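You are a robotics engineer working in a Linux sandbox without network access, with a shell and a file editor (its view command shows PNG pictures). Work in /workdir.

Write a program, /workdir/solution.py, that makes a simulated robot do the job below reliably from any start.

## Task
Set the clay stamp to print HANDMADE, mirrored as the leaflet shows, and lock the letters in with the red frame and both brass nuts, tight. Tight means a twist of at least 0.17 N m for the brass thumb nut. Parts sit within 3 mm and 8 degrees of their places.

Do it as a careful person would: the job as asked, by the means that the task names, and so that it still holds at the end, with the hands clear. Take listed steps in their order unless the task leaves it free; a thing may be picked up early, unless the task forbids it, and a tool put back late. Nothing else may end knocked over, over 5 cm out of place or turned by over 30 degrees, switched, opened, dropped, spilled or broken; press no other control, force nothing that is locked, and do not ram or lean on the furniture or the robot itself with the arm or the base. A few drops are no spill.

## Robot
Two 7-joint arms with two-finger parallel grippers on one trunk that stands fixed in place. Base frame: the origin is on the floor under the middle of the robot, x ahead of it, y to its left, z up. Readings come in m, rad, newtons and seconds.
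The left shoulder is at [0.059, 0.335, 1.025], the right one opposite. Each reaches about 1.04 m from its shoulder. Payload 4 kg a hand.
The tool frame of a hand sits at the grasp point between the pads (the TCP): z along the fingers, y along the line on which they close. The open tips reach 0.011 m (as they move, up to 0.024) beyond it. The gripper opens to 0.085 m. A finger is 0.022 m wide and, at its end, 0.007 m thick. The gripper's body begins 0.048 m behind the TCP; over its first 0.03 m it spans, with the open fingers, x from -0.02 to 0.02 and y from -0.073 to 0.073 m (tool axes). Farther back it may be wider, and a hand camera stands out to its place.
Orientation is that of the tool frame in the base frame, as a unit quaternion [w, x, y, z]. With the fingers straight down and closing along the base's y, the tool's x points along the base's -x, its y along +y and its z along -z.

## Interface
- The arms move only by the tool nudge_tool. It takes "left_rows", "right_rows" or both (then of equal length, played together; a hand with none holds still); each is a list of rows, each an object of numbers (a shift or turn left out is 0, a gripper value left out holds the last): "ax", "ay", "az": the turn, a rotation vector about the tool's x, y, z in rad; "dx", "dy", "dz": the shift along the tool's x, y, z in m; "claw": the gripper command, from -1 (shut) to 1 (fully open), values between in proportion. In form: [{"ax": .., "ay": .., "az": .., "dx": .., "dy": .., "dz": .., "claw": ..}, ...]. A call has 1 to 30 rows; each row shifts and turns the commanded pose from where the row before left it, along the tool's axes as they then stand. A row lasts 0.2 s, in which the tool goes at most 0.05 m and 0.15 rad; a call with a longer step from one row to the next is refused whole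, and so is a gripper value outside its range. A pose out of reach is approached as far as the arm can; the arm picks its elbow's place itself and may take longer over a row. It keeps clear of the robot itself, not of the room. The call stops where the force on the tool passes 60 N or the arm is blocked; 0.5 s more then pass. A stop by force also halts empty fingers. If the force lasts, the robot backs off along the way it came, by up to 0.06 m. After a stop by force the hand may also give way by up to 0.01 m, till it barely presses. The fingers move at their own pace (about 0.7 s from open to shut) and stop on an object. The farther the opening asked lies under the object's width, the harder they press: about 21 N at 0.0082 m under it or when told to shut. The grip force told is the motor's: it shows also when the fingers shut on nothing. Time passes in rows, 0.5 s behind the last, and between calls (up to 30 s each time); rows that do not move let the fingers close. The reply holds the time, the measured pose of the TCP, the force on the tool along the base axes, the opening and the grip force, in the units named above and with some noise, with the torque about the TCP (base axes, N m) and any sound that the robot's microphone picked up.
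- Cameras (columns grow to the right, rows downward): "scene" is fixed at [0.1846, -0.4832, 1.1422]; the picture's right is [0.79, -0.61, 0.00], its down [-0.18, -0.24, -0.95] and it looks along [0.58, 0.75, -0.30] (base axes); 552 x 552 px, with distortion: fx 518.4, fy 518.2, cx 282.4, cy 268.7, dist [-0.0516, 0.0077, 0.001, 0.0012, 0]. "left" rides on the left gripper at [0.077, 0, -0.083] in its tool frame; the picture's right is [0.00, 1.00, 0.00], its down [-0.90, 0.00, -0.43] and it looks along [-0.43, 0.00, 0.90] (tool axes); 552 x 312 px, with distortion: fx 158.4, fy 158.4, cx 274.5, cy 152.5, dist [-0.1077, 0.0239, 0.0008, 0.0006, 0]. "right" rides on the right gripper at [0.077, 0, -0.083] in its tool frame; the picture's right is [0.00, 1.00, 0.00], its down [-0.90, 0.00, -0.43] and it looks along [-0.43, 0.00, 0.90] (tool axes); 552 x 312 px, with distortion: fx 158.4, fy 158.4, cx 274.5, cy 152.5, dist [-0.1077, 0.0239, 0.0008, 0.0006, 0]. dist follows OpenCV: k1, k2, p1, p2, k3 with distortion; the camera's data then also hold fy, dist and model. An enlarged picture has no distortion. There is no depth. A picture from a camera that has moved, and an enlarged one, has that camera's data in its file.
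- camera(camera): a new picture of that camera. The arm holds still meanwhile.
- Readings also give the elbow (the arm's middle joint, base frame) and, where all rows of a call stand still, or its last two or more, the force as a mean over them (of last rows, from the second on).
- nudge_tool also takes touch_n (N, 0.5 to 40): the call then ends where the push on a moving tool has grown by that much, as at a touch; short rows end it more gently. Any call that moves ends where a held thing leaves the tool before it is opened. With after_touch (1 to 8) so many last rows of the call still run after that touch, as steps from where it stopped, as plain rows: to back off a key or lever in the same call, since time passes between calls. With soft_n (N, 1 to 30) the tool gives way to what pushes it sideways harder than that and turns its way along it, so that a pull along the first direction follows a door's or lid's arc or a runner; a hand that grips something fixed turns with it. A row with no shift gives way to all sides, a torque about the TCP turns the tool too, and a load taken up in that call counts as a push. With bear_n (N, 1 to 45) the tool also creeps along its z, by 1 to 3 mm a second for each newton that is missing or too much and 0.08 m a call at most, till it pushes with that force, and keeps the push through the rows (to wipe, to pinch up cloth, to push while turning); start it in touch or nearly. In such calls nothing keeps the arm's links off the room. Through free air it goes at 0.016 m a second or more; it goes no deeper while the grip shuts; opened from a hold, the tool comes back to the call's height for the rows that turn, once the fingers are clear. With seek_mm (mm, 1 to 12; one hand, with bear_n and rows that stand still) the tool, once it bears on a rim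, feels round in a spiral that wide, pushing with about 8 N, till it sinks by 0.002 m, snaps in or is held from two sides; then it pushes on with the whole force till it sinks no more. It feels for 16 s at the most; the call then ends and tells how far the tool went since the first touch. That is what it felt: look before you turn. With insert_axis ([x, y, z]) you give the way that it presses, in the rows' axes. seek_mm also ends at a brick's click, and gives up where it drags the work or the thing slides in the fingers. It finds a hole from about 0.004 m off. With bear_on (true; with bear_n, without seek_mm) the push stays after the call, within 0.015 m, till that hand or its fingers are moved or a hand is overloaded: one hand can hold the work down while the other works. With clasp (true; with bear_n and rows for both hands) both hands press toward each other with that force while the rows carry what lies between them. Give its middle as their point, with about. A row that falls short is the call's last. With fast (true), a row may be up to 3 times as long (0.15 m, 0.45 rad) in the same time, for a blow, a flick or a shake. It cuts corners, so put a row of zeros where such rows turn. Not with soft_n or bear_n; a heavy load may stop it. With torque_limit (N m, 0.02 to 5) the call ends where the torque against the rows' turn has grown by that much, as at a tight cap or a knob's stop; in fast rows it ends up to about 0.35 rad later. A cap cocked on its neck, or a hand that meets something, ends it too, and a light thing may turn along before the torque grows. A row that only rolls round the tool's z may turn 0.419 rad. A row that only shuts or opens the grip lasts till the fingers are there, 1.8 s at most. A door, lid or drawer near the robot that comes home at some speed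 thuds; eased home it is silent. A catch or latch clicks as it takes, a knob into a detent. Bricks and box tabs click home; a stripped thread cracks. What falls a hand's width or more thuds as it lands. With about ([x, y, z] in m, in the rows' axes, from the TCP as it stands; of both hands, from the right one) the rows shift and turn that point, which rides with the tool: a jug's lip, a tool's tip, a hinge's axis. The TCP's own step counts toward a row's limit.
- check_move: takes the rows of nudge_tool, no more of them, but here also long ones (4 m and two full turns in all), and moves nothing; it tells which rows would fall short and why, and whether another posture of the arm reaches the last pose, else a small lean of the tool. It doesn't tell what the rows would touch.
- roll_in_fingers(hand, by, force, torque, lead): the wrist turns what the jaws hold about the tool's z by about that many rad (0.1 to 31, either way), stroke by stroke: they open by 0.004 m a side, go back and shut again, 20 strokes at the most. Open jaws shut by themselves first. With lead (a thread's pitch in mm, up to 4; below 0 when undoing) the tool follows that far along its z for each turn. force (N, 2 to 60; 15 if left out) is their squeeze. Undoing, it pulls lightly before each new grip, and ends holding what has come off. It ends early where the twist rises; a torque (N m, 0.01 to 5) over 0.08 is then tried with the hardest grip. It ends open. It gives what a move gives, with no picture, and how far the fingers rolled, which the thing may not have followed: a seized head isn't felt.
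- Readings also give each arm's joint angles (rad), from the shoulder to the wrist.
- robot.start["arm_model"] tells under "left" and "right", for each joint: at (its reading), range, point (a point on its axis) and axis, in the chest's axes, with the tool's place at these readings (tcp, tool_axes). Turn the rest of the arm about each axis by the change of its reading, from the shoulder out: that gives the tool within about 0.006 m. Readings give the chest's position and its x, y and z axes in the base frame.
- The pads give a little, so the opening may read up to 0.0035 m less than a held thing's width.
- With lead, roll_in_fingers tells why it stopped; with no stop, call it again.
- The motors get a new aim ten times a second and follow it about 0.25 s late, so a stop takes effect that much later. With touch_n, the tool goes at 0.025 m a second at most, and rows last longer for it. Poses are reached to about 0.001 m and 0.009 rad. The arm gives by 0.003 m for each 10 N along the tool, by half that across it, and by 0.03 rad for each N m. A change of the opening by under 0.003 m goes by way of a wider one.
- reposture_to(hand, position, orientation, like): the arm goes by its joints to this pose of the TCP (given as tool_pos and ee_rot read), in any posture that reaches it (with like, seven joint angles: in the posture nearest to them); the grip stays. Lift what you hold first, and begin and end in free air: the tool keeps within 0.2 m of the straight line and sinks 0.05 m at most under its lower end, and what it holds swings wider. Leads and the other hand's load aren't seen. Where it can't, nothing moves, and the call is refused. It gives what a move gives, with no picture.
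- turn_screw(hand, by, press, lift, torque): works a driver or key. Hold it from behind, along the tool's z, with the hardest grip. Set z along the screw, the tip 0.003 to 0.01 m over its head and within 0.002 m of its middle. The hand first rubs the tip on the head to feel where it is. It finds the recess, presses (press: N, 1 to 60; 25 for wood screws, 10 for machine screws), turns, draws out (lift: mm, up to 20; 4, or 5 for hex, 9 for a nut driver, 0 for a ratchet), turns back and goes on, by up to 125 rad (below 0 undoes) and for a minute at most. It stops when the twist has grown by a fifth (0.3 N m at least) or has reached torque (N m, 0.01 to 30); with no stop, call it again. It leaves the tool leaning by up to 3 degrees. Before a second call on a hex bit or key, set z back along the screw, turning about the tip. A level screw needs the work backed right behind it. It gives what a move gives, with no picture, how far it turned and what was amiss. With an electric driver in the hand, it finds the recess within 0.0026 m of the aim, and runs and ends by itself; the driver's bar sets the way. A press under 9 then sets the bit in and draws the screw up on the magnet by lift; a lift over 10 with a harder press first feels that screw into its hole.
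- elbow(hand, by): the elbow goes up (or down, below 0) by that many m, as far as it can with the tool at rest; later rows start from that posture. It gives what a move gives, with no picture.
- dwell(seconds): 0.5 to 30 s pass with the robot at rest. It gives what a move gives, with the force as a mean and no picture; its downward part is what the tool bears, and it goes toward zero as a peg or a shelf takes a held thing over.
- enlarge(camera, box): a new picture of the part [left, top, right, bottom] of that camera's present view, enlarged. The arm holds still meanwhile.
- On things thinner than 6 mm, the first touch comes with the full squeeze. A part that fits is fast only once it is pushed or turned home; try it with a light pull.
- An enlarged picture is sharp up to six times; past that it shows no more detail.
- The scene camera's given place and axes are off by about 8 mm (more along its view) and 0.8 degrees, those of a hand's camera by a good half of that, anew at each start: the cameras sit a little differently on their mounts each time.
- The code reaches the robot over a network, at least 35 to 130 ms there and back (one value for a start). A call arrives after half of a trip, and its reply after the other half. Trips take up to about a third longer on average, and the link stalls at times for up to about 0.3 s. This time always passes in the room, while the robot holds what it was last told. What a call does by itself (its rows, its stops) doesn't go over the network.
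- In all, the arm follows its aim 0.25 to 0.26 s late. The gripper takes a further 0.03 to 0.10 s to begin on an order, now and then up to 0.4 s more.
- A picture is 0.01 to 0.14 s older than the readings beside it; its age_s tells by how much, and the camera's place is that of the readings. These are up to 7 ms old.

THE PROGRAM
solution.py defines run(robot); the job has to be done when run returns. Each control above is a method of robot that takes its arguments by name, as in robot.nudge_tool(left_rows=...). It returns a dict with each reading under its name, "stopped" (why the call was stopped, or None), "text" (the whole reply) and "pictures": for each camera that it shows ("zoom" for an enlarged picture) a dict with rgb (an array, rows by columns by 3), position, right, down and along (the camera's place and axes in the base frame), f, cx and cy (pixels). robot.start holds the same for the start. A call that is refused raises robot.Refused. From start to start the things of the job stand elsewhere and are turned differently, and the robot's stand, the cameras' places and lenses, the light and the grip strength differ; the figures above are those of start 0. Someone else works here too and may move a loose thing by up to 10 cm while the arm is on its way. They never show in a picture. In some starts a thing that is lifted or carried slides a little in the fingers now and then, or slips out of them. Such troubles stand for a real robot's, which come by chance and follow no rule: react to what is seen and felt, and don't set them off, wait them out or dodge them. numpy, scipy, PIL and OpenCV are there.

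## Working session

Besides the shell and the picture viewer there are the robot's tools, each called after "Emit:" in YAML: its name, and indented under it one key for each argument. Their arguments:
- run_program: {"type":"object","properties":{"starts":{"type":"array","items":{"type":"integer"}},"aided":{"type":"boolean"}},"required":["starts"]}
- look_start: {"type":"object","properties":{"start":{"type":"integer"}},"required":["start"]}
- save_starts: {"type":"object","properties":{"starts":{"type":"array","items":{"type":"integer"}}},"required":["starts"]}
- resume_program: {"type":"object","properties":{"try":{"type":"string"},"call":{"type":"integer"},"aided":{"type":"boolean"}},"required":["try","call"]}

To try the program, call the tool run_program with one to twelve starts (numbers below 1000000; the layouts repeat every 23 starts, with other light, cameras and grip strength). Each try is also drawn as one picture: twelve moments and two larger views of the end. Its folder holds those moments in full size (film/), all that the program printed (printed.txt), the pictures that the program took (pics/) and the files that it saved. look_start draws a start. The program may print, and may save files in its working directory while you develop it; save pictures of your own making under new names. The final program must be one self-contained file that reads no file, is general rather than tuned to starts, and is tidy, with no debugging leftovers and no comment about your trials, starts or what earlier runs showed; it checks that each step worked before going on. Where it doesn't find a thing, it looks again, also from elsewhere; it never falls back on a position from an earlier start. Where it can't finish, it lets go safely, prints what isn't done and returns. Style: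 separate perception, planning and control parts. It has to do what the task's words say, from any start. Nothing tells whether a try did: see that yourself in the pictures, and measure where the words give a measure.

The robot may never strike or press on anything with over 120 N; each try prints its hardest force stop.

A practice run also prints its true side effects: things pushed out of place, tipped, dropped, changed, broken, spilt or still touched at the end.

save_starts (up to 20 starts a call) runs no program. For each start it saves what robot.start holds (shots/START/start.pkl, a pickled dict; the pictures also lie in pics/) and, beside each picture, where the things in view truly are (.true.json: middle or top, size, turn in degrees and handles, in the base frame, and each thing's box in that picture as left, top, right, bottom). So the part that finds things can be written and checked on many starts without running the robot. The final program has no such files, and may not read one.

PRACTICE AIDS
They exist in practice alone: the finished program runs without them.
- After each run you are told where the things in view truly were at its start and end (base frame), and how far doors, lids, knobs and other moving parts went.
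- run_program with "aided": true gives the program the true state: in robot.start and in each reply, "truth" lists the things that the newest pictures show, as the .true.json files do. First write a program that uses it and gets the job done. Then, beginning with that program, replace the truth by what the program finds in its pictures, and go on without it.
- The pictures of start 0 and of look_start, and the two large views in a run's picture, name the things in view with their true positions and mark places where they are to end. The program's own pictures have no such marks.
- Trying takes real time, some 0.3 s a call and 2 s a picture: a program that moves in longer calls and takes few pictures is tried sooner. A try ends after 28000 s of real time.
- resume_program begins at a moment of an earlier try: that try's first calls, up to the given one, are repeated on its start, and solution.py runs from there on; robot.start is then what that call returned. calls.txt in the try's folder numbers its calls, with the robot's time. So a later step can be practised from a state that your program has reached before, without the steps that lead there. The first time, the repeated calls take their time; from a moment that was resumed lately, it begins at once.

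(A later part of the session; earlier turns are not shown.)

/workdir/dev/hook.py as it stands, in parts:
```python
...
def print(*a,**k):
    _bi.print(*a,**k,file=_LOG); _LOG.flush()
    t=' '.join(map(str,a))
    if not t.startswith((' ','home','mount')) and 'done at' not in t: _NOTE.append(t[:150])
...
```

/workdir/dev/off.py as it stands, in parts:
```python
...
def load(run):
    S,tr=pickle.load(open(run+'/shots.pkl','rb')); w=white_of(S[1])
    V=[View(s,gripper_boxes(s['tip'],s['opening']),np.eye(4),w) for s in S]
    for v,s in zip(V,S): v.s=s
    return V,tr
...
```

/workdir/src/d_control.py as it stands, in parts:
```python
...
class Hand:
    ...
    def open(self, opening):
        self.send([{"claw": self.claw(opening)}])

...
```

```bash
cd /workdir; cat src/b_perception.py
```

```text
# ---------------------------------------------------------------- perception: models

# Points on a part's top edge, their outward normals, how far a wall of the same colour
# hangs below them, and the colour channel in which the part stands out.
Outline = namedtuple("Outline", "points normals wall channel")
Box = namedtuple("Box", "pose half")
Block = namedtuple("Block", "letter pose")


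def rectangle(middle, size, height, wall, channel, hole=False, spacing=2 * MM):
    points, normals = [], []
    for axis in (0, 1):
        length = size[1 - axis] - 2 * spacing
        for along in np.linspace(-length / 2, length / 2, int(length / spacing) + 1):
            for side in (-1, 1):
                normal = side * np.eye(3)[axis]
                points.append(np.r_[middle, height] + normal * size[axis] / 2 + along * np.eye(3)[1 - axis])
                normals.append(-normal if hole else normal)
    return Outline(np.array(points), np.array(normals), wall, channel)


def circle(middle, radius, height, wall, channel, hole=False, count=32):
    angles = np.linspace(0, 2 * np.pi, count, endpoint=False)
    normals = np.c_[np.cos(angles), np.sin(angles), np.zeros(count)]
    return Outline(np.r_[middle, height] + radius * normals, -normals if hole else normals, wall, channel)


def strokes(letter):
    mirrored = [(np.array(line, float) - 0.5) * GLYPH_SIZE * [-1, 1] for line in FONT[letter]]
    return [(a, b) for line in mirrored for a, b in zip(line, line[1:])]


def distance_to_strokes(letter, points):
    distances = []
    for a, b in strokes(letter):
        along = np.clip((points - a) @ (b - a) / ((b - a) @ (b - a)), 0, 1)
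        distances.append(np.linalg.norm(points - a - along[..., None] * (b - a), axis=-1))
    return np.min(distances, axis=0)


@lru_cache(None)
def glyph_model(letter):
    spine, normals = [], []
    for a, b in strokes(letter):
        length = np.linalg.norm(b - a)
        along = (b - a) / length
        across = np.array([along[1], -along[0]])
        for t in np.linspace(0, 1, int(length / MM) + 1):
            spine += [a + t * (b - a)] * 2
            normals += [across, -across]
        spine += [a, b]
        normals += [-along, along]
    spine, normals = np.array(spine), np.array(normals)
    clear = distance_to_strokes(letter, spine + normals * (STROKE_RADIUS + 1.2 * MM)) > STROKE_RADIUS + 1.1 * MM
    edge, flat = (spine + normals * STROKE_RADIUS)[clear], np.zeros(clear.sum())
    return [Outline(np.c_[edge, flat + BLOCK_HEIGHT], np.c_[normals[clear], flat], GLYPH_RELIEF, "dark")]


def pocket_pose(index):
    """Where a block stands in the holder; the first one is on the right."""
    along = ((len(WORD) - 1) / 2 - index) * POCKET_PITCH
    return pose([along, 0, HOLDER_SIZE[2] - POCKET_SIZE[2]])


def pockets_model(indices):
    return [rectangle(pocket_pose(i)[:2, 3], POCKET_SIZE, HOLDER_SIZE[2], 0, "light", hole=True) for i in indices]


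def moved_model(model, p):
    return [o._replace(points=apply(p, o.points), normals=o.normals @ p[:3, :3].T) for o in model]


def holder_model(filled, indices=range(len(WORD))):
    """The holder's pockets, of which so many hold their letter."""
    letters = [o for i in indices if i < filled for o in moved_model(glyph_model(WORD[i]), pocket_pose(i))]
    return letters + pockets_model([i for i in indices if i >= filled])


def holder_sides_model():
    return [rectangle([0, 0], HOLDER_SIZE, HOLDER_SIZE[2], 0, "light")]


def frame_model():
    top = FRAME_SIZE[2]
    holes = [circle([side * STUD_OFFSET, 0], FRAME_HOLE_RADIUS, top, top, "red", True, 12) for side in (-1, 1)]
    return [rectangle([0, 0], FRAME_SIZE, top, top, "red", spacing=3 * MM),
            rectangle([0, 0], WINDOW_SIZE, top, top, "red", hole=True, spacing=3 * MM)] + holes


def nut_model():
    return [circle([0, 0], NUT_RADIUS - 0.4 * MM, NUT_HEIGHT, NUT_HEIGHT, "yellow", count=48),
            circle([0, 0], STUD_RADIUS, NUT_HEIGHT, 0, "yellow", hole=True, count=24)]


def tray_model():
    return [rectangle([0, 0], TRAY_SIZE, TRAY_SIZE[2] - 2 * MM, TRAY_SIZE[2] - 2 * MM, "yellow", spacing=8 * MM)]


def block_box(p):
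    return Box(p @ pose([0, 0, BLOCK_HEIGHT / 2]), np.array([BLOCK_WIDTH, FOOT_DEPTH, BLOCK_HEIGHT]) / 2 + 0.3 * MM)


def gripper_boxes(tip, opening):
    boxes = [Box(tip @ pose([0, 0, -0.095]), np.array([0.04, 0.075, 0.02]))]
    for side in (-1, 1):
        boxes.append(Box(tip @ pose([0, side * (opening / 2 + 0.005), -0.024]), np.array([0.0115, 0.0048, 0.0245])))
        boxes.append(Box(tip @ pose([0, side * (opening / 2 + 0.022), -0.056]), np.array([0.018, 0.021, 0.03])))
    return boxes


def hidden(eye, points, boxes):
    """Which points have one of the boxes between them and the eye."""
    result = np.zeros(points.shape[:-1], bool)
    for box in boxes:
        into = inverse(box.pose)
        start = apply(into, eye)
        rays = apply(into, points) - start + 1e-12
        a, b = (-box.half - start) / rays, (box.half - start) / rays
        enter, leave = np.minimum(a, b).max(-1), np.maximum(a, b).min(-1)
        result |= (enter < leave) & (enter < 1) & (leave > 0)
    return result


# ---------------------------------------------------------------- perception: pictures

def told_pose(picture):
    axes = np.column_stack([picture["right"], picture["down"], picture["along"]])
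    return pose(picture["position"], Rotation.from_matrix(axes).as_matrix())


class View:
    """An enlarged picture with the pose of the camera that took it."""

    def __init__(self, picture, blockers, mount_error, white):
        self.told = told_pose(picture)
        self.camera = self.told @ mount_error
        self.f, self.centre = picture["f"], np.array([picture["cx"], picture["cy"]])
        self.blockers = blockers
        r, g, b = np.moveaxis(picture["rgb"].astype(np.float32) / white.astype(np.float32), 2, 0)
        light = np.log((r + g) / 2 + 0.15)
        self.channels = {"bright": r, "pale": np.log(b + 0.15), "light": light, "dark": -light,
                         "red": r - 1.6 * g + 0.6 * b, "yellow": (r + g) / 2 - b}
        self.size = np.array(light.shape[::-1])

    @property
    def eye(self):
        return place_of(self.camera)

    def project(self, points, camera=None):
        local = apply(inverse(self.camera if camera is None else camera), points)
        return self.f * local[..., :2] / np.maximum(local[..., 2:], 1e-6) + self.centre

    def sees(self, points, blockers=()):
        pixels = self.project(points)
        inside = ((pixels > 2) & (pixels < self.size - 3)).all(-1)
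        return inside & ~hidden(self.eye, points, list(self.blockers) + list(blockers))

    def pixels_per_metre(self, point):
        return self.f / max(apply(inverse(self.camera), point)[2], 1e-3)

    def sample(self, channel, pixels, blur=0.0):
        image = self.channels[channel]
        if blur > 0.3:
            image = cv2.GaussianBlur(image, (0, 0), blur)
        return cv2.remap(image, pixels.astype(np.float32), None, cv2.INTER_LINEAR, borderMode=cv2.BORDER_REPLICATE)

    def flatten(self, channel, plane, half, cell):
        """The picture redrawn on a plane, rows along its y; and which cells are in sight."""
        x, y = (np.arange(-n, n + 1) * cell for n in np.ceil(np.asarray(half) / cell))
        points = apply(plane, np.stack(np.broadcast_arrays(x[None], y[:, None], 0.0), -1))
        blur = 0.4 * cell * self.pixels_per_metre(place_of(plane))
        coarse = self.sees(points[::3, ::3])
        seen = np.repeat(np.repeat(coarse, 3, 0), 3, 1)[:len(y), :len(x)]
        return self.sample(channel, self.project(points), blur), seen


def white_of(picture):
    """The colour of the table, which fills most of a wide view."""
    pixels = picture["rgb"].reshape(-1, 3).astype(float)
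    pale = pixels[pixels.min(1) > 0.55 * pixels.max(1)]
    return np.median(pale[pale.sum(1) > np.percentile(pale.sum(1), 30)], axis=0)


def silhouette(outline, p, eye):
    """The outline where the eye sees it end: at the foot of walls that face the eye."""
    points, normals = apply(p, outline.points), outline.normals @ p[:3, :3].T
    facing = ((eye - points) * normals).sum(1) > 0
    return points - np.outer(facing * outline.wall, p[:3, 2]), normals


def spot(view, model, guess, span, cell, yaws=(0.0,), count=1):
    """The poses in the plane of the guess at which the model's edges best match the picture."""
    extent = max(np.linalg.norm(o.points[:, :2], axis=1).max() for o in model)
    margin = int(np.ceil(extent / cell)) + 2
    steps = np.ceil(np.broadcast_to(span, 2) / cell)
    layers = {}
    for outline in model:
        layers.setdefault((outline.channel, round(outline.points[0, 2], 4)), []).append(outline)
    slopes = {}
    for channel, height in layers:
        image, seen = view.flatten(channel, guess @ pose([0, 0, height]), (steps + margin - 0.5) * cell, cell)
        falling = -np.dstack([ndimage.gaussian_filter(image, 0.8, order=order) for order in ((0, 1), (1, 0))])
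        strength = np.hypot(np.linalg.norm(falling, axis=2), 0.03)
        slopes[channel, height] = (falling * (seen / strength)[..., None]).astype(np.float32)
    eye, total = apply(inverse(guess), view.eye), sum(len(o.points) for o in model)
    best, best_yaw = -np.inf, 0.0
    for yaw in yaws:
        score = 0
        for key, outlines in layers.items():
            template = np.zeros((2 * margin + 1, 2 * margin + 1, 2), np.float32)
            for outline in outlines:
                points, normals = silhouette(outline, level_pose([0, 0, 0], yaw), eye)
                flat = eye[:2] + (points[:, :2] - eye[:2]) * (eye[2] - key[1]) / (eye[2] - points[:, 2:])
                columns, rows = np.clip(np.round(flat / cell).astype(int) + margin, 0, 2 * margin).T
                np.add.at(template, (rows, columns), normals[:, :2] / total)
            score = score + cv2.matchTemplate(slopes[key], template, cv2.TM_CCORR)
        best_yaw, best = np.where(score > best, yaw, best_yaw), np.maximum(score, best)
    peaks = np.argwhere(best == ndimage.maximum_filter(best, int(0.01 / cell) | 1))
    peaks = sorted(peaks, key=lambda rc: -best[tuple(rc)])[:count]
    return [(float(best[r, c]), guess @ level_pose([*((np.array([c, r]) - steps) * cell), 0], best_yaw[r, c]))
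            for r, c in peaks]


Edges = namedtuple("Edges", "slopes gaps strong pixel")


def edges_near(view, outline, p, radius, blockers):
    """For each point of the outline in sight, the gap to the nearest edge in the picture
    and how that gap changes as the part moves."""
    points, normals = silhouette(outline, p, view.eye)
    seen = view.sees(points + normals * 0.7 * MM, blockers) & view.sees(points - normals * 0.3 * MM, blockers)
    if not seen.any():
        return None
    points, normals = points[seen], normals[seen]
    pixels, tiny = view.project(points), 1e-5
    scale = view.pixels_per_metre(points.mean(0))
    along = view.project(points + np.cross(p[:3, 2], normals) * tiny) - pixels
    along /= np.linalg.norm(along, axis=1)[:, None]
    out = along[:, ::-1] * [1, -1]
    out *= np.sign(((view.project(points + normals * tiny) - pixels) * out).sum(1))[:, None]

    reach = max(radius * scale, 1.5)
    offsets = np.linspace(-1.5 * reach, 1.5 * reach, 61)
    spacing, blur = offsets[1] - offsets[0], max(0.7, reach / 8)
    lines = pixels[:, None] + offsets[None, :, None] * out[:, None]
    profile = sum(view.sample(outline.channel, lines + side * along[:, None]) for side in (-1, 0, 1)) / 3
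    fall = -ndimage.gaussian_filter1d(profile, blur / spacing, axis=1, order=1, mode="nearest") / spacing
    peak = np.clip((fall * np.exp(-0.5 * (offsets / reach) ** 2)).argmax(1), 2, len(offsets) - 3)
    rows = np.arange(len(peak))
    peak = np.clip(peak + np.argmax([fall[rows, peak + k] for k in (-1, 0, 1)], axis=0) - 1, 1, len(offsets) - 2)
    a, b, c = (fall[rows, peak + k] for k in (-1, 0, 1))
    gaps = offsets[peak] + spacing * np.clip(0.5 * (a - c) / np.minimum(a - 2 * b + c, -1e-9), -1, 1)

    local = apply(inverse(p), points)
    slopes = [((view.project(apply(p @ small_motion(twist), local)) - pixels) * out).sum(1) / tiny
              for twist in np.eye(6) * tiny]
    return Edges(np.array(slopes).T / scale, gaps / scale, b * blur * 2.5 > 0.04, np.full(len(gaps), 1 / scale))


Fit = namedtuple("Fit", "pose agreement count")

# How far a fit may leave its guess: shifts along x, y, z and turns about them.
UNTURNED = np.array([0.02, 0.02, 0, 0, 0, 0])
LYING_FLAT = np.array([0.02, 0.02, 0, 0, 0, 0.3])
AT_ANY_HEIGHT = np.array([0.02, 0.02, 0.02, 0, 0, 0.3])
FLOATING = np.array([0.02, 0.02, 0.02, 0, 0, 0])
ANYHOW = np.array([0.02, 0.02, 0.02, 0.3, 0.3, 0.3])


def refine(views, model, guess, freedom, radius, blockers=()):
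    """Moves the model until its edges lie on those in the pictures."""
    p, free, travelled = guess, freedom > 0, np.zeros(6)
    for reach in np.maximum(radius * np.array([1, 1, 0.7, 0.5, 0.35, 0.25, 0.25]), 0.4 * MM):
        found = [edges_near(view, outline, p, reach, blockers) for view in views for outline in model]
        found = [edges for edges in found if edges is not None]
        if not found:
            return Fit(p, 0.0, 0)
        slopes, gaps, strong, pixel = map(np.concatenate, zip(*found))
        slopes, step, prior = slopes[:, free], np.zeros(free.sum()), 1 / freedom[free] ** 2
        noise = np.maximum(0.5 * pixel, 0.12 * MM)
        for tolerance in (reach, reach / 2, reach / 4):
            weights = strong / (1 + ((gaps - slopes @ step) / np.maximum(tolerance, noise)) ** 2) / noise ** 2
            normal = slopes.T @ (slopes * weights[:, None]) + np.diag(prior)
            step = np.linalg.solve(normal, slopes.T @ (weights * gaps) - prior * travelled[free])
        twist = np.zeros(6)
        twist[free] = step
        p, travelled = p @ small_motion(twist), travelled + twist
    agreeing = strong & (np.abs(gaps - slopes @ step) < np.maximum(0.8 * pixel, 0.35 * MM))
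    return Fit(p, float(agreeing.mean()), int(agreeing.sum()))


GLYPH_CELL, GLYPH_CELLS = 0.6 * MM, 19


@lru_cache(None)
def glyph_templates():
    """Each letter at each turn, drawn about its centre of area, and the block's face as a mask."""
    steps = np.arange(-GLYPH_CELLS, GLYPH_CELLS + 1) * GLYPH_CELL
    grid = np.stack(np.meshgrid(steps, steps), -1).reshape(-1, 2)
    labels, images, masks = [], [], []
    for letter in FONT:
        middle = grid[distance_to_strokes(letter, grid) < STROKE_RADIUS].mean(0)
        for yaw in np.arange(-180, 180, 6) * DEG:
            points = grid @ turn(z=yaw)[:2, :2] + middle
            mask = (np.abs(points) < [BLOCK_WIDTH / 2 - 0.4 * MM, BODY_DEPTH / 2 - 0.4 * MM]).all(1)
            image = np.clip((STROKE_RADIUS + 0.2 * MM - distance_to_strokes(letter, points)) / (1.4 * MM) + 0.5, 0, 1)
            image = (image - image[mask].mean()) * mask
            labels.append((letter, yaw, middle))
            images.append(image / np.linalg.norm(image))
            masks.append(mask)
    return labels, np.array(images), np.array(masks, float)


def dark_on_pale(view, letter, p):
    """How much paler the block's face is than the letter's strokes."""
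    points, normals = silhouette(glyph_model(letter)[0], p, view.eye)
    face = view.sample("pale", view.project(points + normals * 0.9 * MM)[None])
    ink = view.sample("pale", view.project(points - normals * STROKE_RADIUS)[None])
    return np.median(face) - np.median(ink)


def read_glyph(view, shadings, pixel, position, floor):
    """The block that best explains the patch of ink about a pixel, if one does."""
    labels, templates, masks = glyph_templates()
    shifts = np.array([(x, y) for x in range(-2, 3) for y in range(-2, 3)]) * 1.1
    patches = np.array([cv2.getRectSubPix(image, (2 * GLYPH_CELLS + 1,) * 2, tuple(pixel + shift)).ravel()
                        for image in shadings for shift in shifts]).T
    spread = masks @ patches ** 2 - (masks @ patches) ** 2 / masks.sum(1, keepdims=True)
    scores = templates @ patches / np.sqrt(np.maximum(spread, 1e-6))
    candidates = {}
    for index in np.argsort(-scores.max(1))[:40]:
        letter, yaw, middle = labels[index]
        if letter in candidates or scores[index].max() < max(0.74, scores.max() - 0.06):
            continue
        place = position + shifts[scores[index].argmax() % len(shifts)] * GLYPH_CELL - turn(z=yaw)[:2, :2] @ middle
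        fit = refine([view], glyph_model(letter), level_pose([*place, floor], yaw), LYING_FLAT, 1.3 * MM)
        sound = fit.count > 0.6 * len(glyph_model(letter)[0].points) and dark_on_pale(view, letter, fit.pose) > 0.25
        candidates[letter] = (sound * (scores[index].max() + 0.3 * fit.agreement), Block(letter, fit.pose))
    merit, block = max(candidates.values(), key=lambda c: c[0], default=(0, None))
    return block if merit > 0 else None


def read_blocks(view, middle, half, floor):
    """The upright blocks in a stretch of the picture, taken to stand at the floor's height."""
    plane = pose([middle[0], middle[1], floor + BLOCK_HEIGHT - GLYPH_RELIEF / 2])
    bright, seen = view.flatten("bright", plane, half, GLYPH_CELL)
    if not seen.any():
        return []
    ink = np.clip(1 - bright / np.percentile(bright[seen], 60), 0, 1).astype(np.float32)
    shadings = (ink, -np.log(np.clip(1 - ink, 0.1, 0.6)))
    blocks = []
    for threshold in (0.35, 0.45, 0.55, 0.65):
        patches, _ = ndimage.label((ink > threshold) & seen, np.ones((3, 3)))
        for index, area in enumerate(ndimage.find_objects(patches), 1):
            size = np.array(patches[area].shape) * GLYPH_CELL
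            if size.min() < 9 * MM or size.max() > 25 * MM:
                continue
            pixel = np.argwhere(patches[area] == index).mean(0)[::-1] + [area[1].start, area[0].start]
            position = middle[:2] + (pixel - (np.array(ink.shape[::-1]) - 1) / 2) * GLYPH_CELL
            if all(flat_distance(place_of(block.pose), position) > 10 * MM for block in blocks):
                blocks += filter(None, [read_glyph(view, shadings, pixel, position, floor)])
    return blocks


def calibrate_mount(views, middle, floor, mount_error):
    """The camera's error on its mount and the height of the floor under some blocks, from many
    views of them; also the scatter that is left and the number of views that counted."""
    twist = np.r_[place_of(mount_error), rotation_vector(mount_error[:3, :3])]
    for _ in range(2):
        letters, places, sightings = [], [], []
        for view in views:
            view.camera = view.told @ small_motion(twist)
            for block in read_blocks(view, middle, (0.16, 0.16), floor):
                top = apply(block.pose, [0, 0, BLOCK_HEIGHT])
                same = [i for i, place in enumerate(places) if letters[i] == block.letter and flat_distance(place, top) < 0.025]
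                if not same:
                    letters.append(block.letter)
                    places.append(top[:2])
                sightings.append((view, same[0] if same else len(places) - 1, view.project(top), view.pixels_per_metre(top)))
        if len(sightings) < len(places) + 8:
            return mount_error, floor, np.inf, 0
        start = np.r_[twist, floor + BLOCK_HEIGHT, np.ravel(places)]

        def misses(x):
            error, tops = small_motion(x[:6]), np.c_[x[7:].reshape(-1, 2), np.full(len(places), x[6])]
            seen = [(view.project(tops[i], view.told @ error) - pixel) / scale for view, i, pixel, scale in sightings]
            return np.r_[np.ravel(seen) / MM, x[:6] * 5, x[6:] - start[6:]]

        rough = least_squares(misses, start, loss="soft_l1", f_scale=0.3, x_scale=MM)
        solved = least_squares(misses, rough.x, loss="cauchy", f_scale=0.3, x_scale=MM)
        twist, floor = solved.x[:6], solved.x[6] - BLOCK_HEIGHT
    scatter = np.median(np.abs(solved.fun[:2 * len(sightings)])) * MM
    return small_motion(twist), floor, scatter, len({id(sighting[0]) for sighting in sightings})
```

```bash
cd /workdir; cat src/e_looking.py; cat dev/hook.py dev/build.py dev/res.py dev/sh.py dev/ed.py dev/off.py
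```

```text
# ---------------------------------------------------------------- perception: looking for things

class Lookout:
    """Moves the camera about to find and measure the things, and keeps the scene up to date."""

    PLACES = [(0.60, 0.10), (0.76, 0.10), (0.60, -0.08), (0.76, -0.08), (0.60, 0.24), (0.76, 0.24)]
    WORK_AREA = np.array([[0.47, -0.28], [0.95, 0.40]])
    HALF_TURN = np.arange(-180, 0, 2) * DEG

    def __init__(self, hand, camera, scene, planner):
        self.hand, self.camera, self.scene, self.planner = hand, camera, scene, planner

    def go_over(self, point, height, postures=(), **options):
        """Puts the camera straight above the point, in the first posture that reaches."""
        away = self.planner.bearing(point)
        postures = [*postures, Posture(away, CAMERA_TILT), Posture(away, 40 * DEG)]
        tip = self.planner.viewpoint(point, height, self.camera.mount, postures)
        travel(self.hand, tip, self.scene.table + TRAVEL_HEIGHT, rest=2, **options)

    def wide_view(self, place, azimuth=0.0, height=0.29):
        middle = np.r_[place, self.scene.table]
        ahead = turn(z=azimuth) @ [1, 0, 0]
        self.go_over(middle - 0.02 * ahead, height, [Posture(azimuth, CAMERA_TILT)])
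        return self.camera.snap([middle - 0.12 * ahead, middle + 0.18 * ahead])

    def wide_views(self, near):
        """Views of the table, nearest to a point first, then once more from other sides."""
        places = sorted(self.PLACES, key=lambda place: flat_distance(place, near))
        for azimuth, height in ((0.0, 0.29), (-40 * DEG, 0.24)):
            for place in places:
                yield self.wide_view(place, azimuth, height)

    def sight(self, view, model, height, cell, yaws, least, count=1):
        """The poses in a wide view at which the model fits well."""
        low, high = np.maximum(self.WORK_AREA[0], view.eye[:2] - 0.28), np.minimum(self.WORK_AREA[1], view.eye[:2] + 0.28)
        found = spot(view, model, pose([*(low + high) / 2, self.scene.table + height]), (high - low) / 2, cell, yaws, count)
        return [refine([view], model, p, LYING_FLAT, 2 * MM).pose for score, p in found if score > least]

    def search(self, name, near, find):
        for view in self.wide_views(near):
            found = find(view)
            if found:
                return found
        raise Trouble(f"the {name} is nowhere to be seen")

    def sight_tray(self, view):
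        return self.sight(view, tray_model(), 0, 2 * MM, self.HALF_TURN, 0.6)

    def sight_holder(self, view):
        return self.sight(view, holder_model(self.scene.filled), 0, MM, self.HALF_TURN, 0.5)

    def sight_frame(self, view):
        return self.sight(view, frame_model(), REST_HEIGHT, 1.5 * MM, self.HALF_TURN, 0.65)

    def sight_nuts(self, view):
        nuts = self.sight(view, nut_model(), 0, MM, [0.0], 0.55, count=2)
        fitted = [place_of(self.scene.nut_seat(side)) for side in self.scene.nuts_on]
        return [nut for nut in nuts if all(flat_distance(place_of(nut), seat) > 0.035 for seat in fitted)]

    def sight_blocks(self, view):
        """Notes the loose blocks in a view, and forgets those that are no longer there."""
        scene = self.scene
        level = scene.table + TRAY_FLOOR
        found = []
        for block in read_blocks(view, view.eye, (0.26, 0.26), level):
            top = apply(block.pose, [0, 0, BLOCK_HEIGHT])
            floor = scene.floor_at(top)
            place = top + (top - view.eye) * (floor - level) / (top - view.eye)[2]
            if all(flat_distance(place, place_of(p)) > 10 * MM for p in scene.set_blocks()):
                found.append(Block(block.letter, level_pose([*place[:2], floor], yaw_of(block.pose))))
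        corners = [[x, y, BLOCK_HEIGHT] for x in (-0.012, 0.012) for y in (-0.012, 0.012)]
        scene.blocks = [block for block in scene.blocks if not view.sees(apply(block.pose, corners)).all()]
        for block in found:
            scene.note_block(block)
        return found

    def calibrate(self):
        """Finds the camera's error on its mount and the table's height from the letters on the tray."""
        scene, camera = self.scene, self.camera
        middle = apply(scene.tray, [0, 0, TRAY_FLOOR + BLOCK_HEIGHT])
        views = []
        for along, azimuth, lean, distance in CALIBRATION_VIEWS:
            point = middle + along * scene.tray[:3, 0]
            posture = Posture(azimuth * DEG, lean * DEG)
            eye = posture.at([0, 0, 0]) @ camera.mount
            tip = posture.at(point - distance * eye[:3, 2] - place_of(eye))
            if self.planner.reaches(tip, rise=0):
                travel(self.hand, tip, scene.table + TRAVEL_HEIGHT, rest=2, opening=FULL_OPENING)
                views.append(camera.snap(point, 0.36 * distance))
        error, floor, scatter, used = calibrate_mount(views, middle, scene.table + TRAY_FLOOR, camera.mount_error)
        if used < 5 or scatter > 0.4 * MM:
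            raise Trouble("the camera could not be calibrated")
        camera.mount_error, scene.table = error, floor - TRAY_FLOOR

    def survey(self):
        """Finds the tray, calibrates over it, and then finds the rest."""
        scene = self.scene
        scene.tray, = self.search("tray", self.PLACES[0], self.sight_tray)
        self.calibrate()
        self.survey_tray()
        scene.holder, = self.search("holder", self.PLACES[1], self.survey_parts)

    def survey_tray(self):
        scene = self.scene
        scene.tray, = self.search("tray", place_of(scene.tray), self.sight_tray)
        self.go_over(place_of(scene.tray), 0.26, [Posture(0, CAMERA_TILT)], opening=FULL_OPENING)
        for side in (-1, 1):
            self.sight_blocks(self.camera.snap(apply(scene.tray, [side * 0.055, 0, BLOCK_HEIGHT]), 0.065))

    def survey_parts(self, view):
        self.scene.nuts = self.sight_nuts(view) or self.scene.nuts
        self.scene.frame, = self.sight_frame(view) or [self.scene.frame]
        return self.sight_holder(view)

    def survey_blocks(self):
        """Looks over the holder, the tray and the table between them for loose blocks."""
        scene = self.scene
        scene.holder, = self.search("holder", place_of(scene.holder), self.sight_holder)
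        self.go_over(place_of(scene.holder), 0.26, [Posture(0, CAMERA_TILT)], opening=FULL_OPENING)
        for side in (-1, 1):
            self.sight_blocks(self.camera.snap(apply(scene.holder, [side * 0.055, 0, BLOCK_HEIGHT]), 0.065))
        self.survey_tray()

    def inspect_block(self, block, postures=()):
        """The block as seen from straight above, or None if it is not there."""
        top = apply(block.pose, [0, 0, BLOCK_HEIGHT])
        self.go_over(top, 0.155, postures, opening=0.05)
        view = self.camera.snap(top, 0.04)
        self.scene.forget_block(block)
        for seen in self.sight_blocks(view):
            if seen.letter == block.letter and flat_distance(place_of(seen.pose), top) < 8 * MM:
                return Block(seen.letter, refine([view], glyph_model(seen.letter), seen.pose, LYING_FLAT, MM).pose)
        return None

    def find_block(self, letter):
        """A loose block with the letter, freshly measured."""
        scene = self.scene

        def wanted(view=None):
            if view is not None:
                self.sight_blocks(view)
            return [block for block in scene.blocks if block.letter == letter]

        near = place_of(scene.tray)
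        for attempt in range(4):
            block = min(wanted() or self.search(f"letter {letter}", near, wanted), key=lambda b: b.pose[1, 3])
            near = place_of(block.pose)
            facing = Posture.of(Posture(yaw_of(self.readable(block).pose)).at(near))._replace(lean=CAMERA_TILT)
            seen = self.inspect_block(block, [] if attempt % 2 else [facing])
            if seen:
                return self.readable(seen)
        raise Trouble(f"the letter {letter} could not be made out")

    def readable(self, block):
        """A letter that reads the same upside down is taken the way that needs less turning."""
        if block.letter in SAME_UPSIDE_DOWN and abs(wrap(yaw_of(block.pose) - yaw_of(self.scene.holder))) > np.pi / 2:
            return Block(block.letter, block.pose @ level_pose([0, 0, 0], np.pi))
        return block

    def measure_holder(self, view, index, blockers):
        """Corrects the holder's pose by the neighbours of a pocket; tells whether they were found."""
        scene = self.scene
        into = inverse(pocket_pose(index))
        neighbours = [i for i in range(len(WORD)) if 0 < abs(i - index) <= 2]
        model = moved_model(holder_model(scene.filled, neighbours), into)
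        (_, rough), = spot(view, model, scene.pocket(index), 6 * MM, 0.5 * MM, np.arange(-3, 3.1) * DEG)
        fit = refine([view], model, rough, LYING_FLAT, 1.2 * MM, blockers)
        print("  holder", (1e3 * place_of(inverse(scene.pocket(index)) @ fit.pose))[:2].round(1), round(fit.agreement, 2), fit.count)  # DEV
        if fit.agreement > 0.55 and fit.count > 20:
            scene.holder = fit.pose @ into
        return fit.agreement > 0.55 and fit.count > 20

    def measure_pocket(self, view, index, blockers):
        """Corrects the holder's pose by its first empty pocket; tells whether that was found."""
        scene = self.scene
        blockers = [*blockers, *map(block_box, scene.set_blocks())]
        model = moved_model(holder_model(index, range(max(index - 1, 0), index + 1)), inverse(pocket_pose(index)))
        (score, rough), = spot(view, model, scene.pocket(index), 6 * MM, 0.5 * MM, np.arange(-3, 3.1) * DEG)
        fit = refine([view], model[-1:], rough, LYING_FLAT, MM, blockers)
        before = refine([view], model[-1:], fit.pose @ pose([POCKET_PITCH, 0, 0]), UNTURNED, MM, blockers)
        print("  pocket", (1e3 * place_of(inverse(scene.pocket(index)) @ fit.pose))[:2].round(1), round(score, 2), round(fit.agreement, 2), fit.count, round(before.agreement, 2))  # DEV
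        if score < 0.45 or fit.agreement < 0.7 or fit.count < 22 or (index == 0 and before.agreement > 0.7):
            return False
        scene.holder = fit.pose @ inverse(pocket_pose(index))
        return True

    def letter_sits(self, index):
        """Whether the right letter stands squarely in the pocket."""
        scene, model = self.scene, glyph_model(WORD[index])
        top = apply(scene.pocket(index), [0, 0, BLOCK_HEIGHT])
        self.go_over(top, 0.155, [Posture(yaw_of(scene.holder), CAMERA_TILT)], opening=0.05)
        view = self.camera.snap(top, 0.036)
        if not self.measure_holder(view, index, [block_box(scene.pocket(index))]):
            return False
        (_, rough), = spot(view, model, scene.pocket(index), 4 * MM, 0.4 * MM)
        fit = refine([view], model, rough, LYING_FLAT, MM)
        off = inverse(scene.pocket(index)) @ fit.pose
        print("  sits", (1e3 * place_of(off))[:2].round(2), round(yaw_of(off) / DEG, 1), round(fit.agreement, 2))  # DEV
        return fit.agreement > 0.7 and np.abs(place_of(off)).max() < 2 * MM and abs(yaw_of(off)) < 6 * DEG

    def measure_row(self):
        """Measures the holder along its whole length once the letters are in; tells whether it was found."""
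        scene, views = self.scene, []
        for along in (0.05, -0.05):
            point = apply(scene.holder, [along, 0, HOLDER_SIZE[2]])
            self.go_over(point, 0.18, [Posture(yaw_of(scene.holder), lean) for lean in (CAMERA_TILT, 35 * DEG)], opening=FULL_OPENING)
            views.append(self.camera.snap(point, 0.06))
        letters = holder_model(len(WORD))
        (score, rough), = spot(views[0], letters, scene.holder, 6 * MM, 0.5 * MM, np.arange(-2, 2.1, 0.5) * DEG)
        row = refine(views, letters, rough, LYING_FLAT, 1.2 * MM)
        sides = refine(views, holder_sides_model(), row.pose, LYING_FLAT, MM)
        print("  row", round(score, 2), round(row.agreement, 2), round(sides.agreement, 2), sides.count, (1e3 * place_of(inverse(row.pose) @ sides.pose)).round(2), round(1e3 * yaw_of(inverse(row.pose) @ sides.pose), 1))  # DEV
        if row.agreement > 0.5:
            scene.holder = sides.pose if sides.agreement > 0.6 else row.pose
        return row.agreement > 0.5

    def find_row(self):
        for _ in range(3):
            if self.measure_row():
                return
            self.scene.holder, = self.search("holder", place_of(self.scene.holder), self.sight_holder)
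        raise Trouble("the row of letters could not be made out")

    def inspect_frame(self, guess):
        """The frame as measured from two places, or None if it is not near the guess."""
        views = []
        for along in (-0.04, 0.04):
            self.go_over(apply(guess, [along, 0, 0]), 0.2, [Posture(0, CAMERA_TILT)], opening=FULL_OPENING)
            views.append(self.camera.snap(slab_points(guess, FRAME_SIZE), 0.012))
        (_, rough), = spot(views[0], frame_model(), guess, 12 * MM, MM, np.arange(-5, 5.1) * DEG)
        fit = refine(views, frame_model(), refine(views, frame_model(), rough, AT_ANY_HEIGHT, 4 * MM).pose, ANYHOW, 2 * MM)
        print("  frame", place_of(fit.pose).round(4), (rotation_vector(fit.pose[:3, :3]) / DEG).round(2), round(tilt_of(fit.pose) / DEG, 2), round(fit.agreement, 2), fit.count)  # DEV
        return fit.pose if fit.agreement > 0.5 and fit.count > 150 else None

    def find_frame(self):
        """The frame's pose, freshly measured."""
        scene = self.scene
        for _ in range(3):
            if scene.frame is None:
                scene.frame, = self.search("frame", self.PLACES[1], self.sight_frame)
            scene.frame = self.inspect_frame(scene.frame)
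            if scene.frame is not None:
                return scene.frame
        raise Trouble("the frame could not be made out")

    def frame_sits(self):
        """Whether the frame lies flat on the holder, round the letters."""
        scene, seat = self.scene, self.scene.frame_seat()
        scene.frame = self.inspect_frame(seat)
        if scene.frame is None or abs(scene.frame[2, 3] - seat[2, 3]) > 2 * MM or tilt_of(scene.frame) > DEG:
            return False
        scene.frame = level_pose([*scene.frame[:2, 3], seat[2, 3]], yaw_of(scene.frame))
        return True

    def find_nut(self, near):
        """The loose nut nearest to a point, freshly measured."""
        scene = self.scene
        for _ in range(4):
            scene.nuts = scene.nuts or self.search("nut", near, self.sight_nuts)
            scene.nuts.sort(key=lambda nut: flat_distance(place_of(nut), near))
            guess = scene.nuts.pop(0)
            self.go_over(apply(guess, [0, 0, NUT_HEIGHT]), 0.175, opening=0.05)
            view = self.camera.snap(place_of(guess), 0.04)
            (score, rough), = spot(view, nut_model(), guess, 0.015, 0.6 * MM)
            fit = refine([view], nut_model(), rough, UNTURNED, 1.5 * MM)
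            print("  nut", place_of(fit.pose).round(4), round(score, 2), round(fit.agreement, 2))  # DEV
            if score > 0.5 and fit.agreement > 0.6:
                return fit.pose
        raise Trouble("the nut could not be made out")

    def measure_frame_end(self, view, side, blockers):
        """Corrects the pose of the fitted frame, and so the holder's, about one of its ends."""
        scene, end = self.scene, pose([side * STUD_OFFSET, 0, 0])
        model = [o._replace(points=o.points[near], normals=o.normals[near])
                 for o in moved_model(frame_model(), inverse(end)) if (near := np.abs(o.points[:, 0]) < 0.06).any()]
        (score, rough), = spot(view, model, scene.frame @ end, 10 * MM, 0.6 * MM, np.arange(-10, 10.1, 2) * DEG)
        fit = refine([view], model, rough, LYING_FLAT, 1.5 * MM, [*blockers, *map(block_box, scene.set_blocks())])
        print("  end", (1e3 * place_of(inverse(scene.frame @ end) @ fit.pose)).round(1), round(yaw_of(fit.pose) / DEG, 2), round(score, 2), round(fit.agreement, 2), fit.count)  # DEV
        if fit.agreement > 0.6 and fit.count > 30:
            scene.frame = fit.pose @ inverse(end)
            scene.holder = raised(scene.frame, -HOLDER_SIZE[2])
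        return fit.agreement > 0.6 and fit.count > 30

    def find_stud(self, side, postures=(), hold=None):
        """Looks straight down on a stud of the framed holder and measures where it is; returns the view."""
        scene = self.scene
        for _ in range(3):
            self.go_over(place_of(scene.nut_seat(side)), 0.18, postures)
            view = self.camera.snap(place_of(scene.nut_seat(side)), 0.04)
            if self.measure_frame_end(view, side, [] if hold is None else [block_box(self.hand.tip @ hold)]):
                return view
            scene.holder, = self.search("holder", place_of(scene.holder), self.sight_holder)
            scene.frame = scene.frame_seat()
        raise Trouble("the stud could not be made out")

    def nut_on_stud(self, side):
        """The pose of the nut on a stud, or None if the stud is bare."""
        views = [self.find_stud(side)]
        seat = self.scene.nut_seat(side)
        (score, rough), = spot(views[0], nut_model(), raised(seat, 3 * MM), 3 * MM, 0.5 * MM)
        print("  stud", round(score, 2))  # DEV
        if score < 0.4:
            return None
        back = turn(z=self.planner.bearing(place_of(seat))) @ [-0.06, 0, 0]
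        self.go_over(place_of(seat) + back, 0.17)
        views.append(self.camera.snap(place_of(seat), 0.03))
        fit = refine(views, nut_model(), refine(views, nut_model(), rough, FLOATING, 3 * MM).pose, FLOATING, 1.5 * MM)
        print("  nut on stud", (1e3 * (place_of(fit.pose) - place_of(seat))).round(1), round(fit.agreement, 2))  # DEV
        return fit.pose

    def measure_held(self, model, hold, freedom):
        """The fit of a thing between the pads, with its pose given in the tip's frame."""
        points = np.concatenate([outline.points for outline in model])
        ahead = apply(hold, points)[:, 0] > -0.02
        view = self.camera.snap(apply(self.hand.tip @ hold, points[ahead]), 7 * MM)
        tip = self.camera.tip_at(view)
        (_, rough), = spot(view, model, tip @ hold, 6 * MM, 0.4 * MM, np.arange(-2, 2.1) * DEG if freedom[5] else [0.0])
        if freedom[2]:
            rough = refine([view], model, rough, freedom, 3 * MM).pose
        fit = refine([view], model, rough, freedom, MM)
        return fit._replace(pose=inverse(tip) @ fit.pose)

import pickle as _pk, traceback as _tb, builtins as _bi, inspect as _ins
_LOG=open('log.txt','w'); _NOTE=[]
def print(*a,**k):
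    _bi.print(*a,**k,file=_LOG); _LOG.flush()
    t=' '.join(map(str,a))
    if not t.startswith((' ','home','mount')) and 'done at' not in t: _NOTE.append(t[:150])
_SHOTS=[]; _snap=Camera.snap; _run=run; _JOB=[]; _ji=Job.__init__
def _snap2(self,*a,**k):
    rob=self.robot
    class W:
        def enlarge(s,**kw):
            r=rob.enlarge(**kw); s.r=r; return r
    self.robot=w=W()
    try: v=_snap(self,*a,**k)
    finally: self.robot=rob
    z=dict(w.r['pictures']['zoom']); z['rgb']=cv2.imencode('.png',z['rgb'])[1]
    tag=_ins.currentframe().f_back.f_code.co_name
    _bi.print(f"   [{len(_SHOTS)} {tag} {self.hand.reading['time_s']}]",file=_LOG)
    _SHOTS.append(dict(z,tag=tag,tip=self.hand.tip,opening=self.hand.opening,t=self.hand.reading['time_s'],error=self.mount_error,white=self.white,truth=w.r.get('truth')))
    return v
Camera.snap=_snap2
def _ji2(self,robot): _ji(self,robot); _JOB.append(self)
Job.__init__=_ji2
_STATES=[]; _att=Job.attempt
def _state(self,name):
    _STATES.append((name,self.hand.reading['time_s'],_pk.dumps((self.scene.__dict__|{'blocks':[tuple(b) for b in self.scene.blocks]},self.camera.mounts,self.camera.mount_error,self.camera.white))))
def _att2(self,name,*a):
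    _state(self,name); return _att(self,name,*a)
Job.attempt=_att2
_send=Hand.send; _EL=[0,0]
def _send2(self,rows,**k):
    r=_send(self,rows,**k)
    if self.side=='left': _EL.append(self.value('elbow')[1])
    return r
Hand.send=_send2
def _main(robot): _run(robot)
def run(robot):
    np.set_printoptions(suppress=True,linewidth=200)
    try: _main(robot)
    except Exception: print(_tb.format_exc()); _NOTE.append(_tb.format_exc()[-200:])
    if _JOB: _state(_JOB[0],'end')
    _pk.dump(_SHOTS,open('shots.pkl','wb')); _pk.dump(_STATES,open('states.pkl','wb'))
    _bi.print(' | '.join(_NOTE[-8:]),'elbow',max(_EL[5:]+[0]))
import sys,re
parts=['a_head','b_perception','e_looking','c_planning','d_control','f_job']
s=''.join(open(f'/workdir/src/{p}.py').read() for p in parts)
if 'final' in sys.argv:
    s=''.join(l for l in s.splitlines(True) if '# DEV' not in l)
else:
    s+=open('/workdir/dev/hook.py').read()
    for a in sys.argv[1:]: s+=open(a).read()
open('/workdir/solution.py','w').write(s)
compile(s,'solution.py','exec')
"""usage: res.py run state_name 'code'  -> builds solution.py resuming from the state; prints call number"""
import sys,pickle,base64,subprocess,re
run,name,code=sys.argv[1:4]
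S=pickle.load(open(f'/workdir/runs/{run}/states.pkl','rb'))
st=[s for s in S if s[0].startswith(name)][-1 if name=='end' else 0]
calls=[l.split() for l in open(f'/workdir/runs/{run}/calls.txt')]
n=[int(c[0]) for c in calls if float(c[1])<=st[1]+0.01][-1]
while n<len(calls) and calls[n][3]=='enlarge': n+=1
tail=f'''
def _main(robot):
    import base64
    global STOP_AT_TROUBLE
    if 'left' not in robot.start.get('pictures',{{}}): robot.start.setdefault('pictures',{{}})['left']=robot.camera(camera='left')['pictures']['left']
    job=Job(robot); scene=job.scene; hand=job.hand; lookout=job.lookout; planner=job.planner; camera=job.camera
    d,camera.mounts,camera.mount_error,camera.white=_pk.loads(base64.b64decode({base64.b64encode(st[2])!r}))
    scene.__dict__.update(d); scene.blocks=[Block(*b) for b in scene.blocks]
'''+''.join('    '+l+'\n' for l in (open(code).read() if code.endswith('.py') else code).split('\n'))
open('/workdir/dev/_tail.py','w').write(tail)
subprocess.run(['python3','/workdir/dev/build.py','/workdir/dev/_tail.py'],check=True)
print('call',n,'of',len(calls),st[:2])
from off import *
V=load2('runs/'+sys.argv[1]); I=[int(a) for a in sys.argv[3:]] or range(len(V))
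c=int(sys.argv[2])
mont([V[i].s['rgb'][...,::-1] for i in I],'pics/m1.png',c,min(1.5,2.8/c))
def sub(p,a,b,c=None):
    s=open(p).read()
    if c is None:
        assert s.count(a)==1,(p,a,s.count(a)); s=s.replace(a,b)
    else:
        i=s.index(a); j=s.index(b,i) if b else len(s); s=s[:i]+c+s[j:]
    open(p,'w').write(s)
H,P,C,D,L,J=[f'/workdir/src/{n}.py' for n in 'a_head b_perception c_planning d_control e_looking f_job'.split()]
import sys,pickle,time
sys.path.insert(0,'/workdir/dev')
from mont import mont
for f in ('a_head','b_perception'): exec(open(f'/workdir/src/{f}.py').read())
np.set_printoptions(linewidth=200,suppress=True,precision=2)
def load(run):
    S,tr=pickle.load(open(run+'/shots.pkl','rb')); w=white_of(S[1])
    V=[View(s,gripper_boxes(s['tip'],s['opening']),np.eye(4),w) for s in S]
    for v,s in zip(V,S): v.s=s
    return V,tr
def draw(v,items,k=2):
    im=cv2.resize(v.s['rgb'][...,::-1],None,fx=k,fy=k,interpolation=cv2.INTER_CUBIC)
    for model,p in items:
        for o in model:
            P,_=silhouette(o,p,v.eye); s=v.sees(P)
            for q,ok in zip((v.project(P)+.5)*k-.5,s):
                if abs(q).max()<1e4: cv2.circle(im,tuple(q.round().astype(int)),1,(0,255,0) if ok else (255,0,0),-1)
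    return im
def tw(p): return np.r_[place_of(p),rotation_vector(p[:3,:3])]*1e3
def tp(t,z): return level_pose(np.r_[t['centre'][:2],z],t['yaw']*DEG)
def err(p,q): return np.r_[(place_of(p)-place_of(q))*1e3,wrap(yaw_of(p)-yaw_of(q))/DEG]
def load2(run):
    S=pickle.load(open(run+'/shots.pkl','rb')); V=[]
    for s in S:
        s['rgb']=cv2.imdecode(s['rgb'],1)
        v=View(s,gripper_boxes(s['tip'],s['opening']),s['error'],s['white']); v.s=s; V.append(v)
    return V
```

```bash
cd /workdir; ls runs/027_start3; sed -n '/frame: done/,$p' runs/027_start3/log.txt | head -120; cat runs/027_start3/printed.txt | tail -30
```

```text
calls.txt
film
film.png
log.txt
pics
printed.txt
shots.pkl
solution.py
states.pkl
frame: done at 489 s
   [66 find_nut 494.1]
  nut [0.7905 0.3151 0.7402] 0.97 1.0
left nut: the fingers did not close on the part
home [0.147 0.084 0.003 1.681 0.    1.377 1.426] 516.9 None
   [67 find_stud 521.9]
  end [0.1 0.3 0. ] -82.08 0.94 1.0 78
  stud 0.27
   [68 wide_view 523.7]
   [69 wide_view 526.5]
   [70 wide_view 530.3]
   [71 find_nut 533.9]
  nut [0.6998 0.294  0.7402] 0.97 1.0
   [72 measure_held 541.7]
  slide [ 0.18 -0.34  0.  ] 0.0 0.74 0.0248
left nut: a move was cut short (stopped in row 2 (left hand): the held thing left the tool; the commanded pose is now the measured one)
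home [0.178 0.08  0.038 1.686 0.    1.372 1.429] 554.7 None
   [73 find_stud 559.4]
  end [-0.  0.  0.] -82.02 0.85 1.0 71
  stud 0.3
   [74 wide_view 561.3]
   [75 wide_view 563.3]
   [76 find_nut 566.7]
  nut [0.6856 0.2553 0.7402] 0.98 1.0
   [77 measure_held 574.1]
  slide [ 0.41 -0.04  0.  ] -0.0 0.61 0.0245
   [78 find_stud 577.5]
  end [-0.2 -0.4  0. ] -82.0 0.78 1.0 65
  touch 0.1
   [79 measure_held 584.0]
  slide [-0.26 -0.66  0.  ] 0.0 0.55 0.0245
  felt -2.8
   [80 find_stud 594.5]
  end [-0.  -0.4  0. ] -81.96 0.7 0.84 65
  stud 0.96
   [81 nut_on_stud 597.4]
  nut on stud [ 0.6 -0.4 -2.6] 0.88
  strokes [   0.  134. -171.]
   tuck [0.3538 0.1065 1.2256] [0.3739 0.1936 1.2708] 603.8 None
left nut: the fingers met something on the way down
home [ 0.201  0.082  0.065  1.684 -0.005  1.374  1.433] 628.7 None
   [82 find_stud 633.7]
  end [ 0.2 -0.1  0. ] -81.95 0.7 0.84 65
  stud 0.95
   [83 nut_on_stud 636.6]
  nut on stud [ 0.7 -0.4 -3. ] 0.9
  strokes [   0.  134. -171.]
   tuck [0.3077 0.1173 1.2907] [0.3237 0.1796 1.3169] 641.1 None
left nut: the nut does not get tight
home [ 0.089  0.086 -0.058  1.681  0.003  1.377  1.426] 925.0 None
   [84 find_stud 929.8]
  end [ 0.3 -0.2  0. ] -81.98 0.67 0.84 64
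  stud 0.95
   [85 nut_on_stud 932.6]
  nut on stud [ 0.3 -0.1 -2.9] 0.93
  strokes [   0.  134. -171.]
   tuck [0.3086 0.1213 1.2927] [0.3247 0.1815 1.3163] 937.1 None
left nut: the nut does not get tight
Not done: left nut, right nut
left nut: the fingers did not close on the part | left nut: a move was cut short (stopped in row 2 (left hand): the held thing left the tool; the commanded pose is now the measured one) | left nut: the fingers met something on the way down | left nut: the nut does not get tight | left nut: the nut does not get tight | Not done: left nut, right nut elbow 0.4981
```

```bash
cd /workdir; cd dev && cd .. ; PYTHONPATH=dev python3 dev/sh.py 027_start3 3 71 72 76 77 78 79 80 81 83; python3 - <<'E'
import pickle
S=pickle.load(open('/workdir/runs/027_start3/shots.pkl','rb'))
for i in (66,71,72,73,76,77,78,79,80,81,82,83,85):
    t=S[i]['truth']
    print(i,S[i]['tag'],[{k:v for k,v in x.items() if k not in('box','handles')} for x in (t if isinstance(t,list) else t.get('things',t)) if 'nut' in str(x.get('name'))] if t else None)
E
```

```text
66 find_nut [{'name': 'brass thumb nut', 'centre': [0.791, 0.315, 0.746], 'size': [0.025, 0.025, 0.012], 'yaw': -107.0, 'tilt': 0, 'foot_top_z': [0.74, 0.752]}, {'name': 'brass thumb nut', 'centre': [0.637, -0.077, 0.746], 'size': [0.025, 0.025, 0.012], 'yaw': -100.0, 'tilt': 0, 'foot_top_z': [0.74, 0.752]}]
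71 find_nut [{'name': 'brass thumb nut', 'centre': [0.7, 0.294, 0.746], 'size': [0.025, 0.025, 0.012], 'yaw': -98.0, 'tilt': 0, 'foot_top_z': [0.74, 0.752]}, {'name': 'brass thumb nut', 'centre': [0.637, -0.077, 0.746], 'size': [0.025, 0.025, 0.012], 'yaw': -100.0, 'tilt': 0, 'foot_top_z': [0.74, 0.752]}]
72 measure_held [{'name': 'brass thumb nut', 'centre': [0.7, 0.294, 0.746], 'size': [0.025, 0.025, 0.012], 'yaw': -98.0, 'tilt': 0, 'foot_top_z': [0.74, 0.752]}, {'name': 'brass thumb nut', 'centre': [0.637, -0.077, 0.746], 'size': [0.025, 0.025, 0.012], 'yaw': -100.0, 'tilt': 0, 'foot_top_z': [0.74, 0.752]}]
73 find_stud [{'name': 'brass thumb nut', 'centre': [0.686, 0.255, 0.746], 'size': [0.025, 0.025, 0.012], 'yaw': 64.0, 'tilt': 180, 'foot_top_z': [0.74, 0.752]}, {'name': 'brass thumb nut', 'centre': [0.637, -0.077, 0.746], 'size': [0.025, 0.025, 0.012], 'yaw': -100.0, 'tilt': 0, 'foot_top_z': [0.74, 0.752]}]
76 find_nut [{'name': 'brass thumb nut', 'centre': [0.686, 0.255, 0.746], 'size': [0.025, 0.025, 0.012], 'yaw': 64.0, 'tilt': 180, 'foot_top_z': [0.74, 0.752]}, {'name': 'brass thumb nut', 'centre': [0.637, -0.077, 0.746], 'size': [0.025, 0.025, 0.012], 'yaw': -100.0, 'tilt': 0, 'foot_top_z': [0.74, 0.752]}]
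77 measure_held [{'name': 'brass thumb nut', 'centre': [0.686, 0.256, 0.746], 'size': [0.025, 0.025, 0.012], 'yaw': 64.0, 'tilt': 180, 'foot_top_z': [0.74, 0.752]}, {'name': 'brass thumb nut', 'centre': [0.637, -0.077, 0.746], 'size': [0.025, 0.025, 0.012], 'yaw': -100.0, 'tilt': 0, 'foot_top_z': [0.74, 0.752]}]
78 find_stud [{'name': 'brass thumb nut', 'centre': [0.706, 0.209, 0.807], 'size': [0.025, 0.025, 0.012], 'yaw': 39.0, 'tilt': 179, 'foot_top_z': [0.801, 0.814]}, {'name': 'brass thumb nut', 'centre': [0.637, -0.077, 0.746], 'size': [0.025, 0.025, 0.012], 'yaw': -100.0, 'tilt': 0, 'foot_top_z': [0.74, 0.752]}]
79 measure_held [{'name': 'brass thumb nut', 'centre': [0.726, 0.21, 0.781], 'size': [0.025, 0.025, 0.012], 'yaw': 39.0, 'tilt': 179, 'foot_top_z': [0.775, 0.788]}, {'name': 'brass thumb nut', 'centre': [0.637, -0.077, 0.746], 'size': [0.025, 0.025, 0.012], 'yaw': -100.0, 'tilt': 0, 'foot_top_z': [0.74, 0.752]}]
80 find_stud [{'name': 'brass thumb nut', 'centre': [0.726, 0.203, 0.764], 'size': [0.025, 0.025, 0.012], 'yaw': 4.0, 'tilt': 180, 'foot_top_z': [0.758, 0.77]}, {'name': 'brass thumb nut', 'centre': [0.637, -0.077, 0.746], 'size': [0.025, 0.025, 0.012], 'yaw': -100.0, 'tilt': 0, 'foot_top_z': [0.74, 0.752]}]
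81 nut_on_stud [{'name': 'brass thumb nut', 'centre': [0.726, 0.203, 0.764], 'size': [0.025, 0.025, 0.012], 'yaw': 4.0, 'tilt': 180, 'foot_top_z': [0.758, 0.77]}, {'name': 'brass thumb nut', 'centre': [0.637, -0.077, 0.746], 'size': [0.025, 0.025, 0.012], 'yaw': -100.0, 'tilt': 0, 'foot_top_z': [0.74, 0.752]}]
82 find_stud [{'name': 'brass thumb nut', 'centre': [0.726, 0.203, 0.764], 'size': [0.025, 0.025, 0.012], 'yaw': 4.0, 'tilt': 180, 'foot_top_z': [0.758, 0.77]}, {'name': 'brass thumb nut', 'centre': [0.637, -0.077, 0.746], 'size': [0.025, 0.025, 0.012], 'yaw': -100.0, 'tilt': 0, 'foot_top_z': [0.74, 0.752]}]
83 nut_on_stud [{'name': 'brass thumb nut', 'centre': [0.726, 0.203, 0.764], 'size': [0.025, 0.025, 0.012], 'yaw': 4.0, 'tilt': 180, 'foot_top_z': [0.758, 0.77]}, {'name': 'brass thumb nut', 'centre': [0.637, -0.077, 0.746], 'size': [0.025, 0.025, 0.012], 'yaw': -100.0, 'tilt': 0, 'foot_top_z': [0.74, 0.752]}]
85 nut_on_stud [{'name': 'brass thumb nut', 'centre': [0.725, 0.202, 0.764], 'size': [0.025, 0.025, 0.012], 'yaw': -59.0, 'tilt': 180, 'foot_top_z': [0.758, 0.77]}, {'name': 'brass thumb nut', 'centre': [0.637, -0.077, 0.746], 'size': [0.025, 0.025, 0.012], 'yaw': -100.0, 'tilt': 0, 'foot_top_z': [0.74, 0.752]}]Traceback (most recent call last):
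  File "/workdir/dev/sh.py", line 1, in <module>
    from off import *
  File "/workdir/dev/off.py", line 3, in <module>
    from mont import mont
  File "/workdir/dev/mont.py", line 1, in <module>
    import sys,cv2,numpy as np
ModuleNotFoundError: No module named 'cv2'
```

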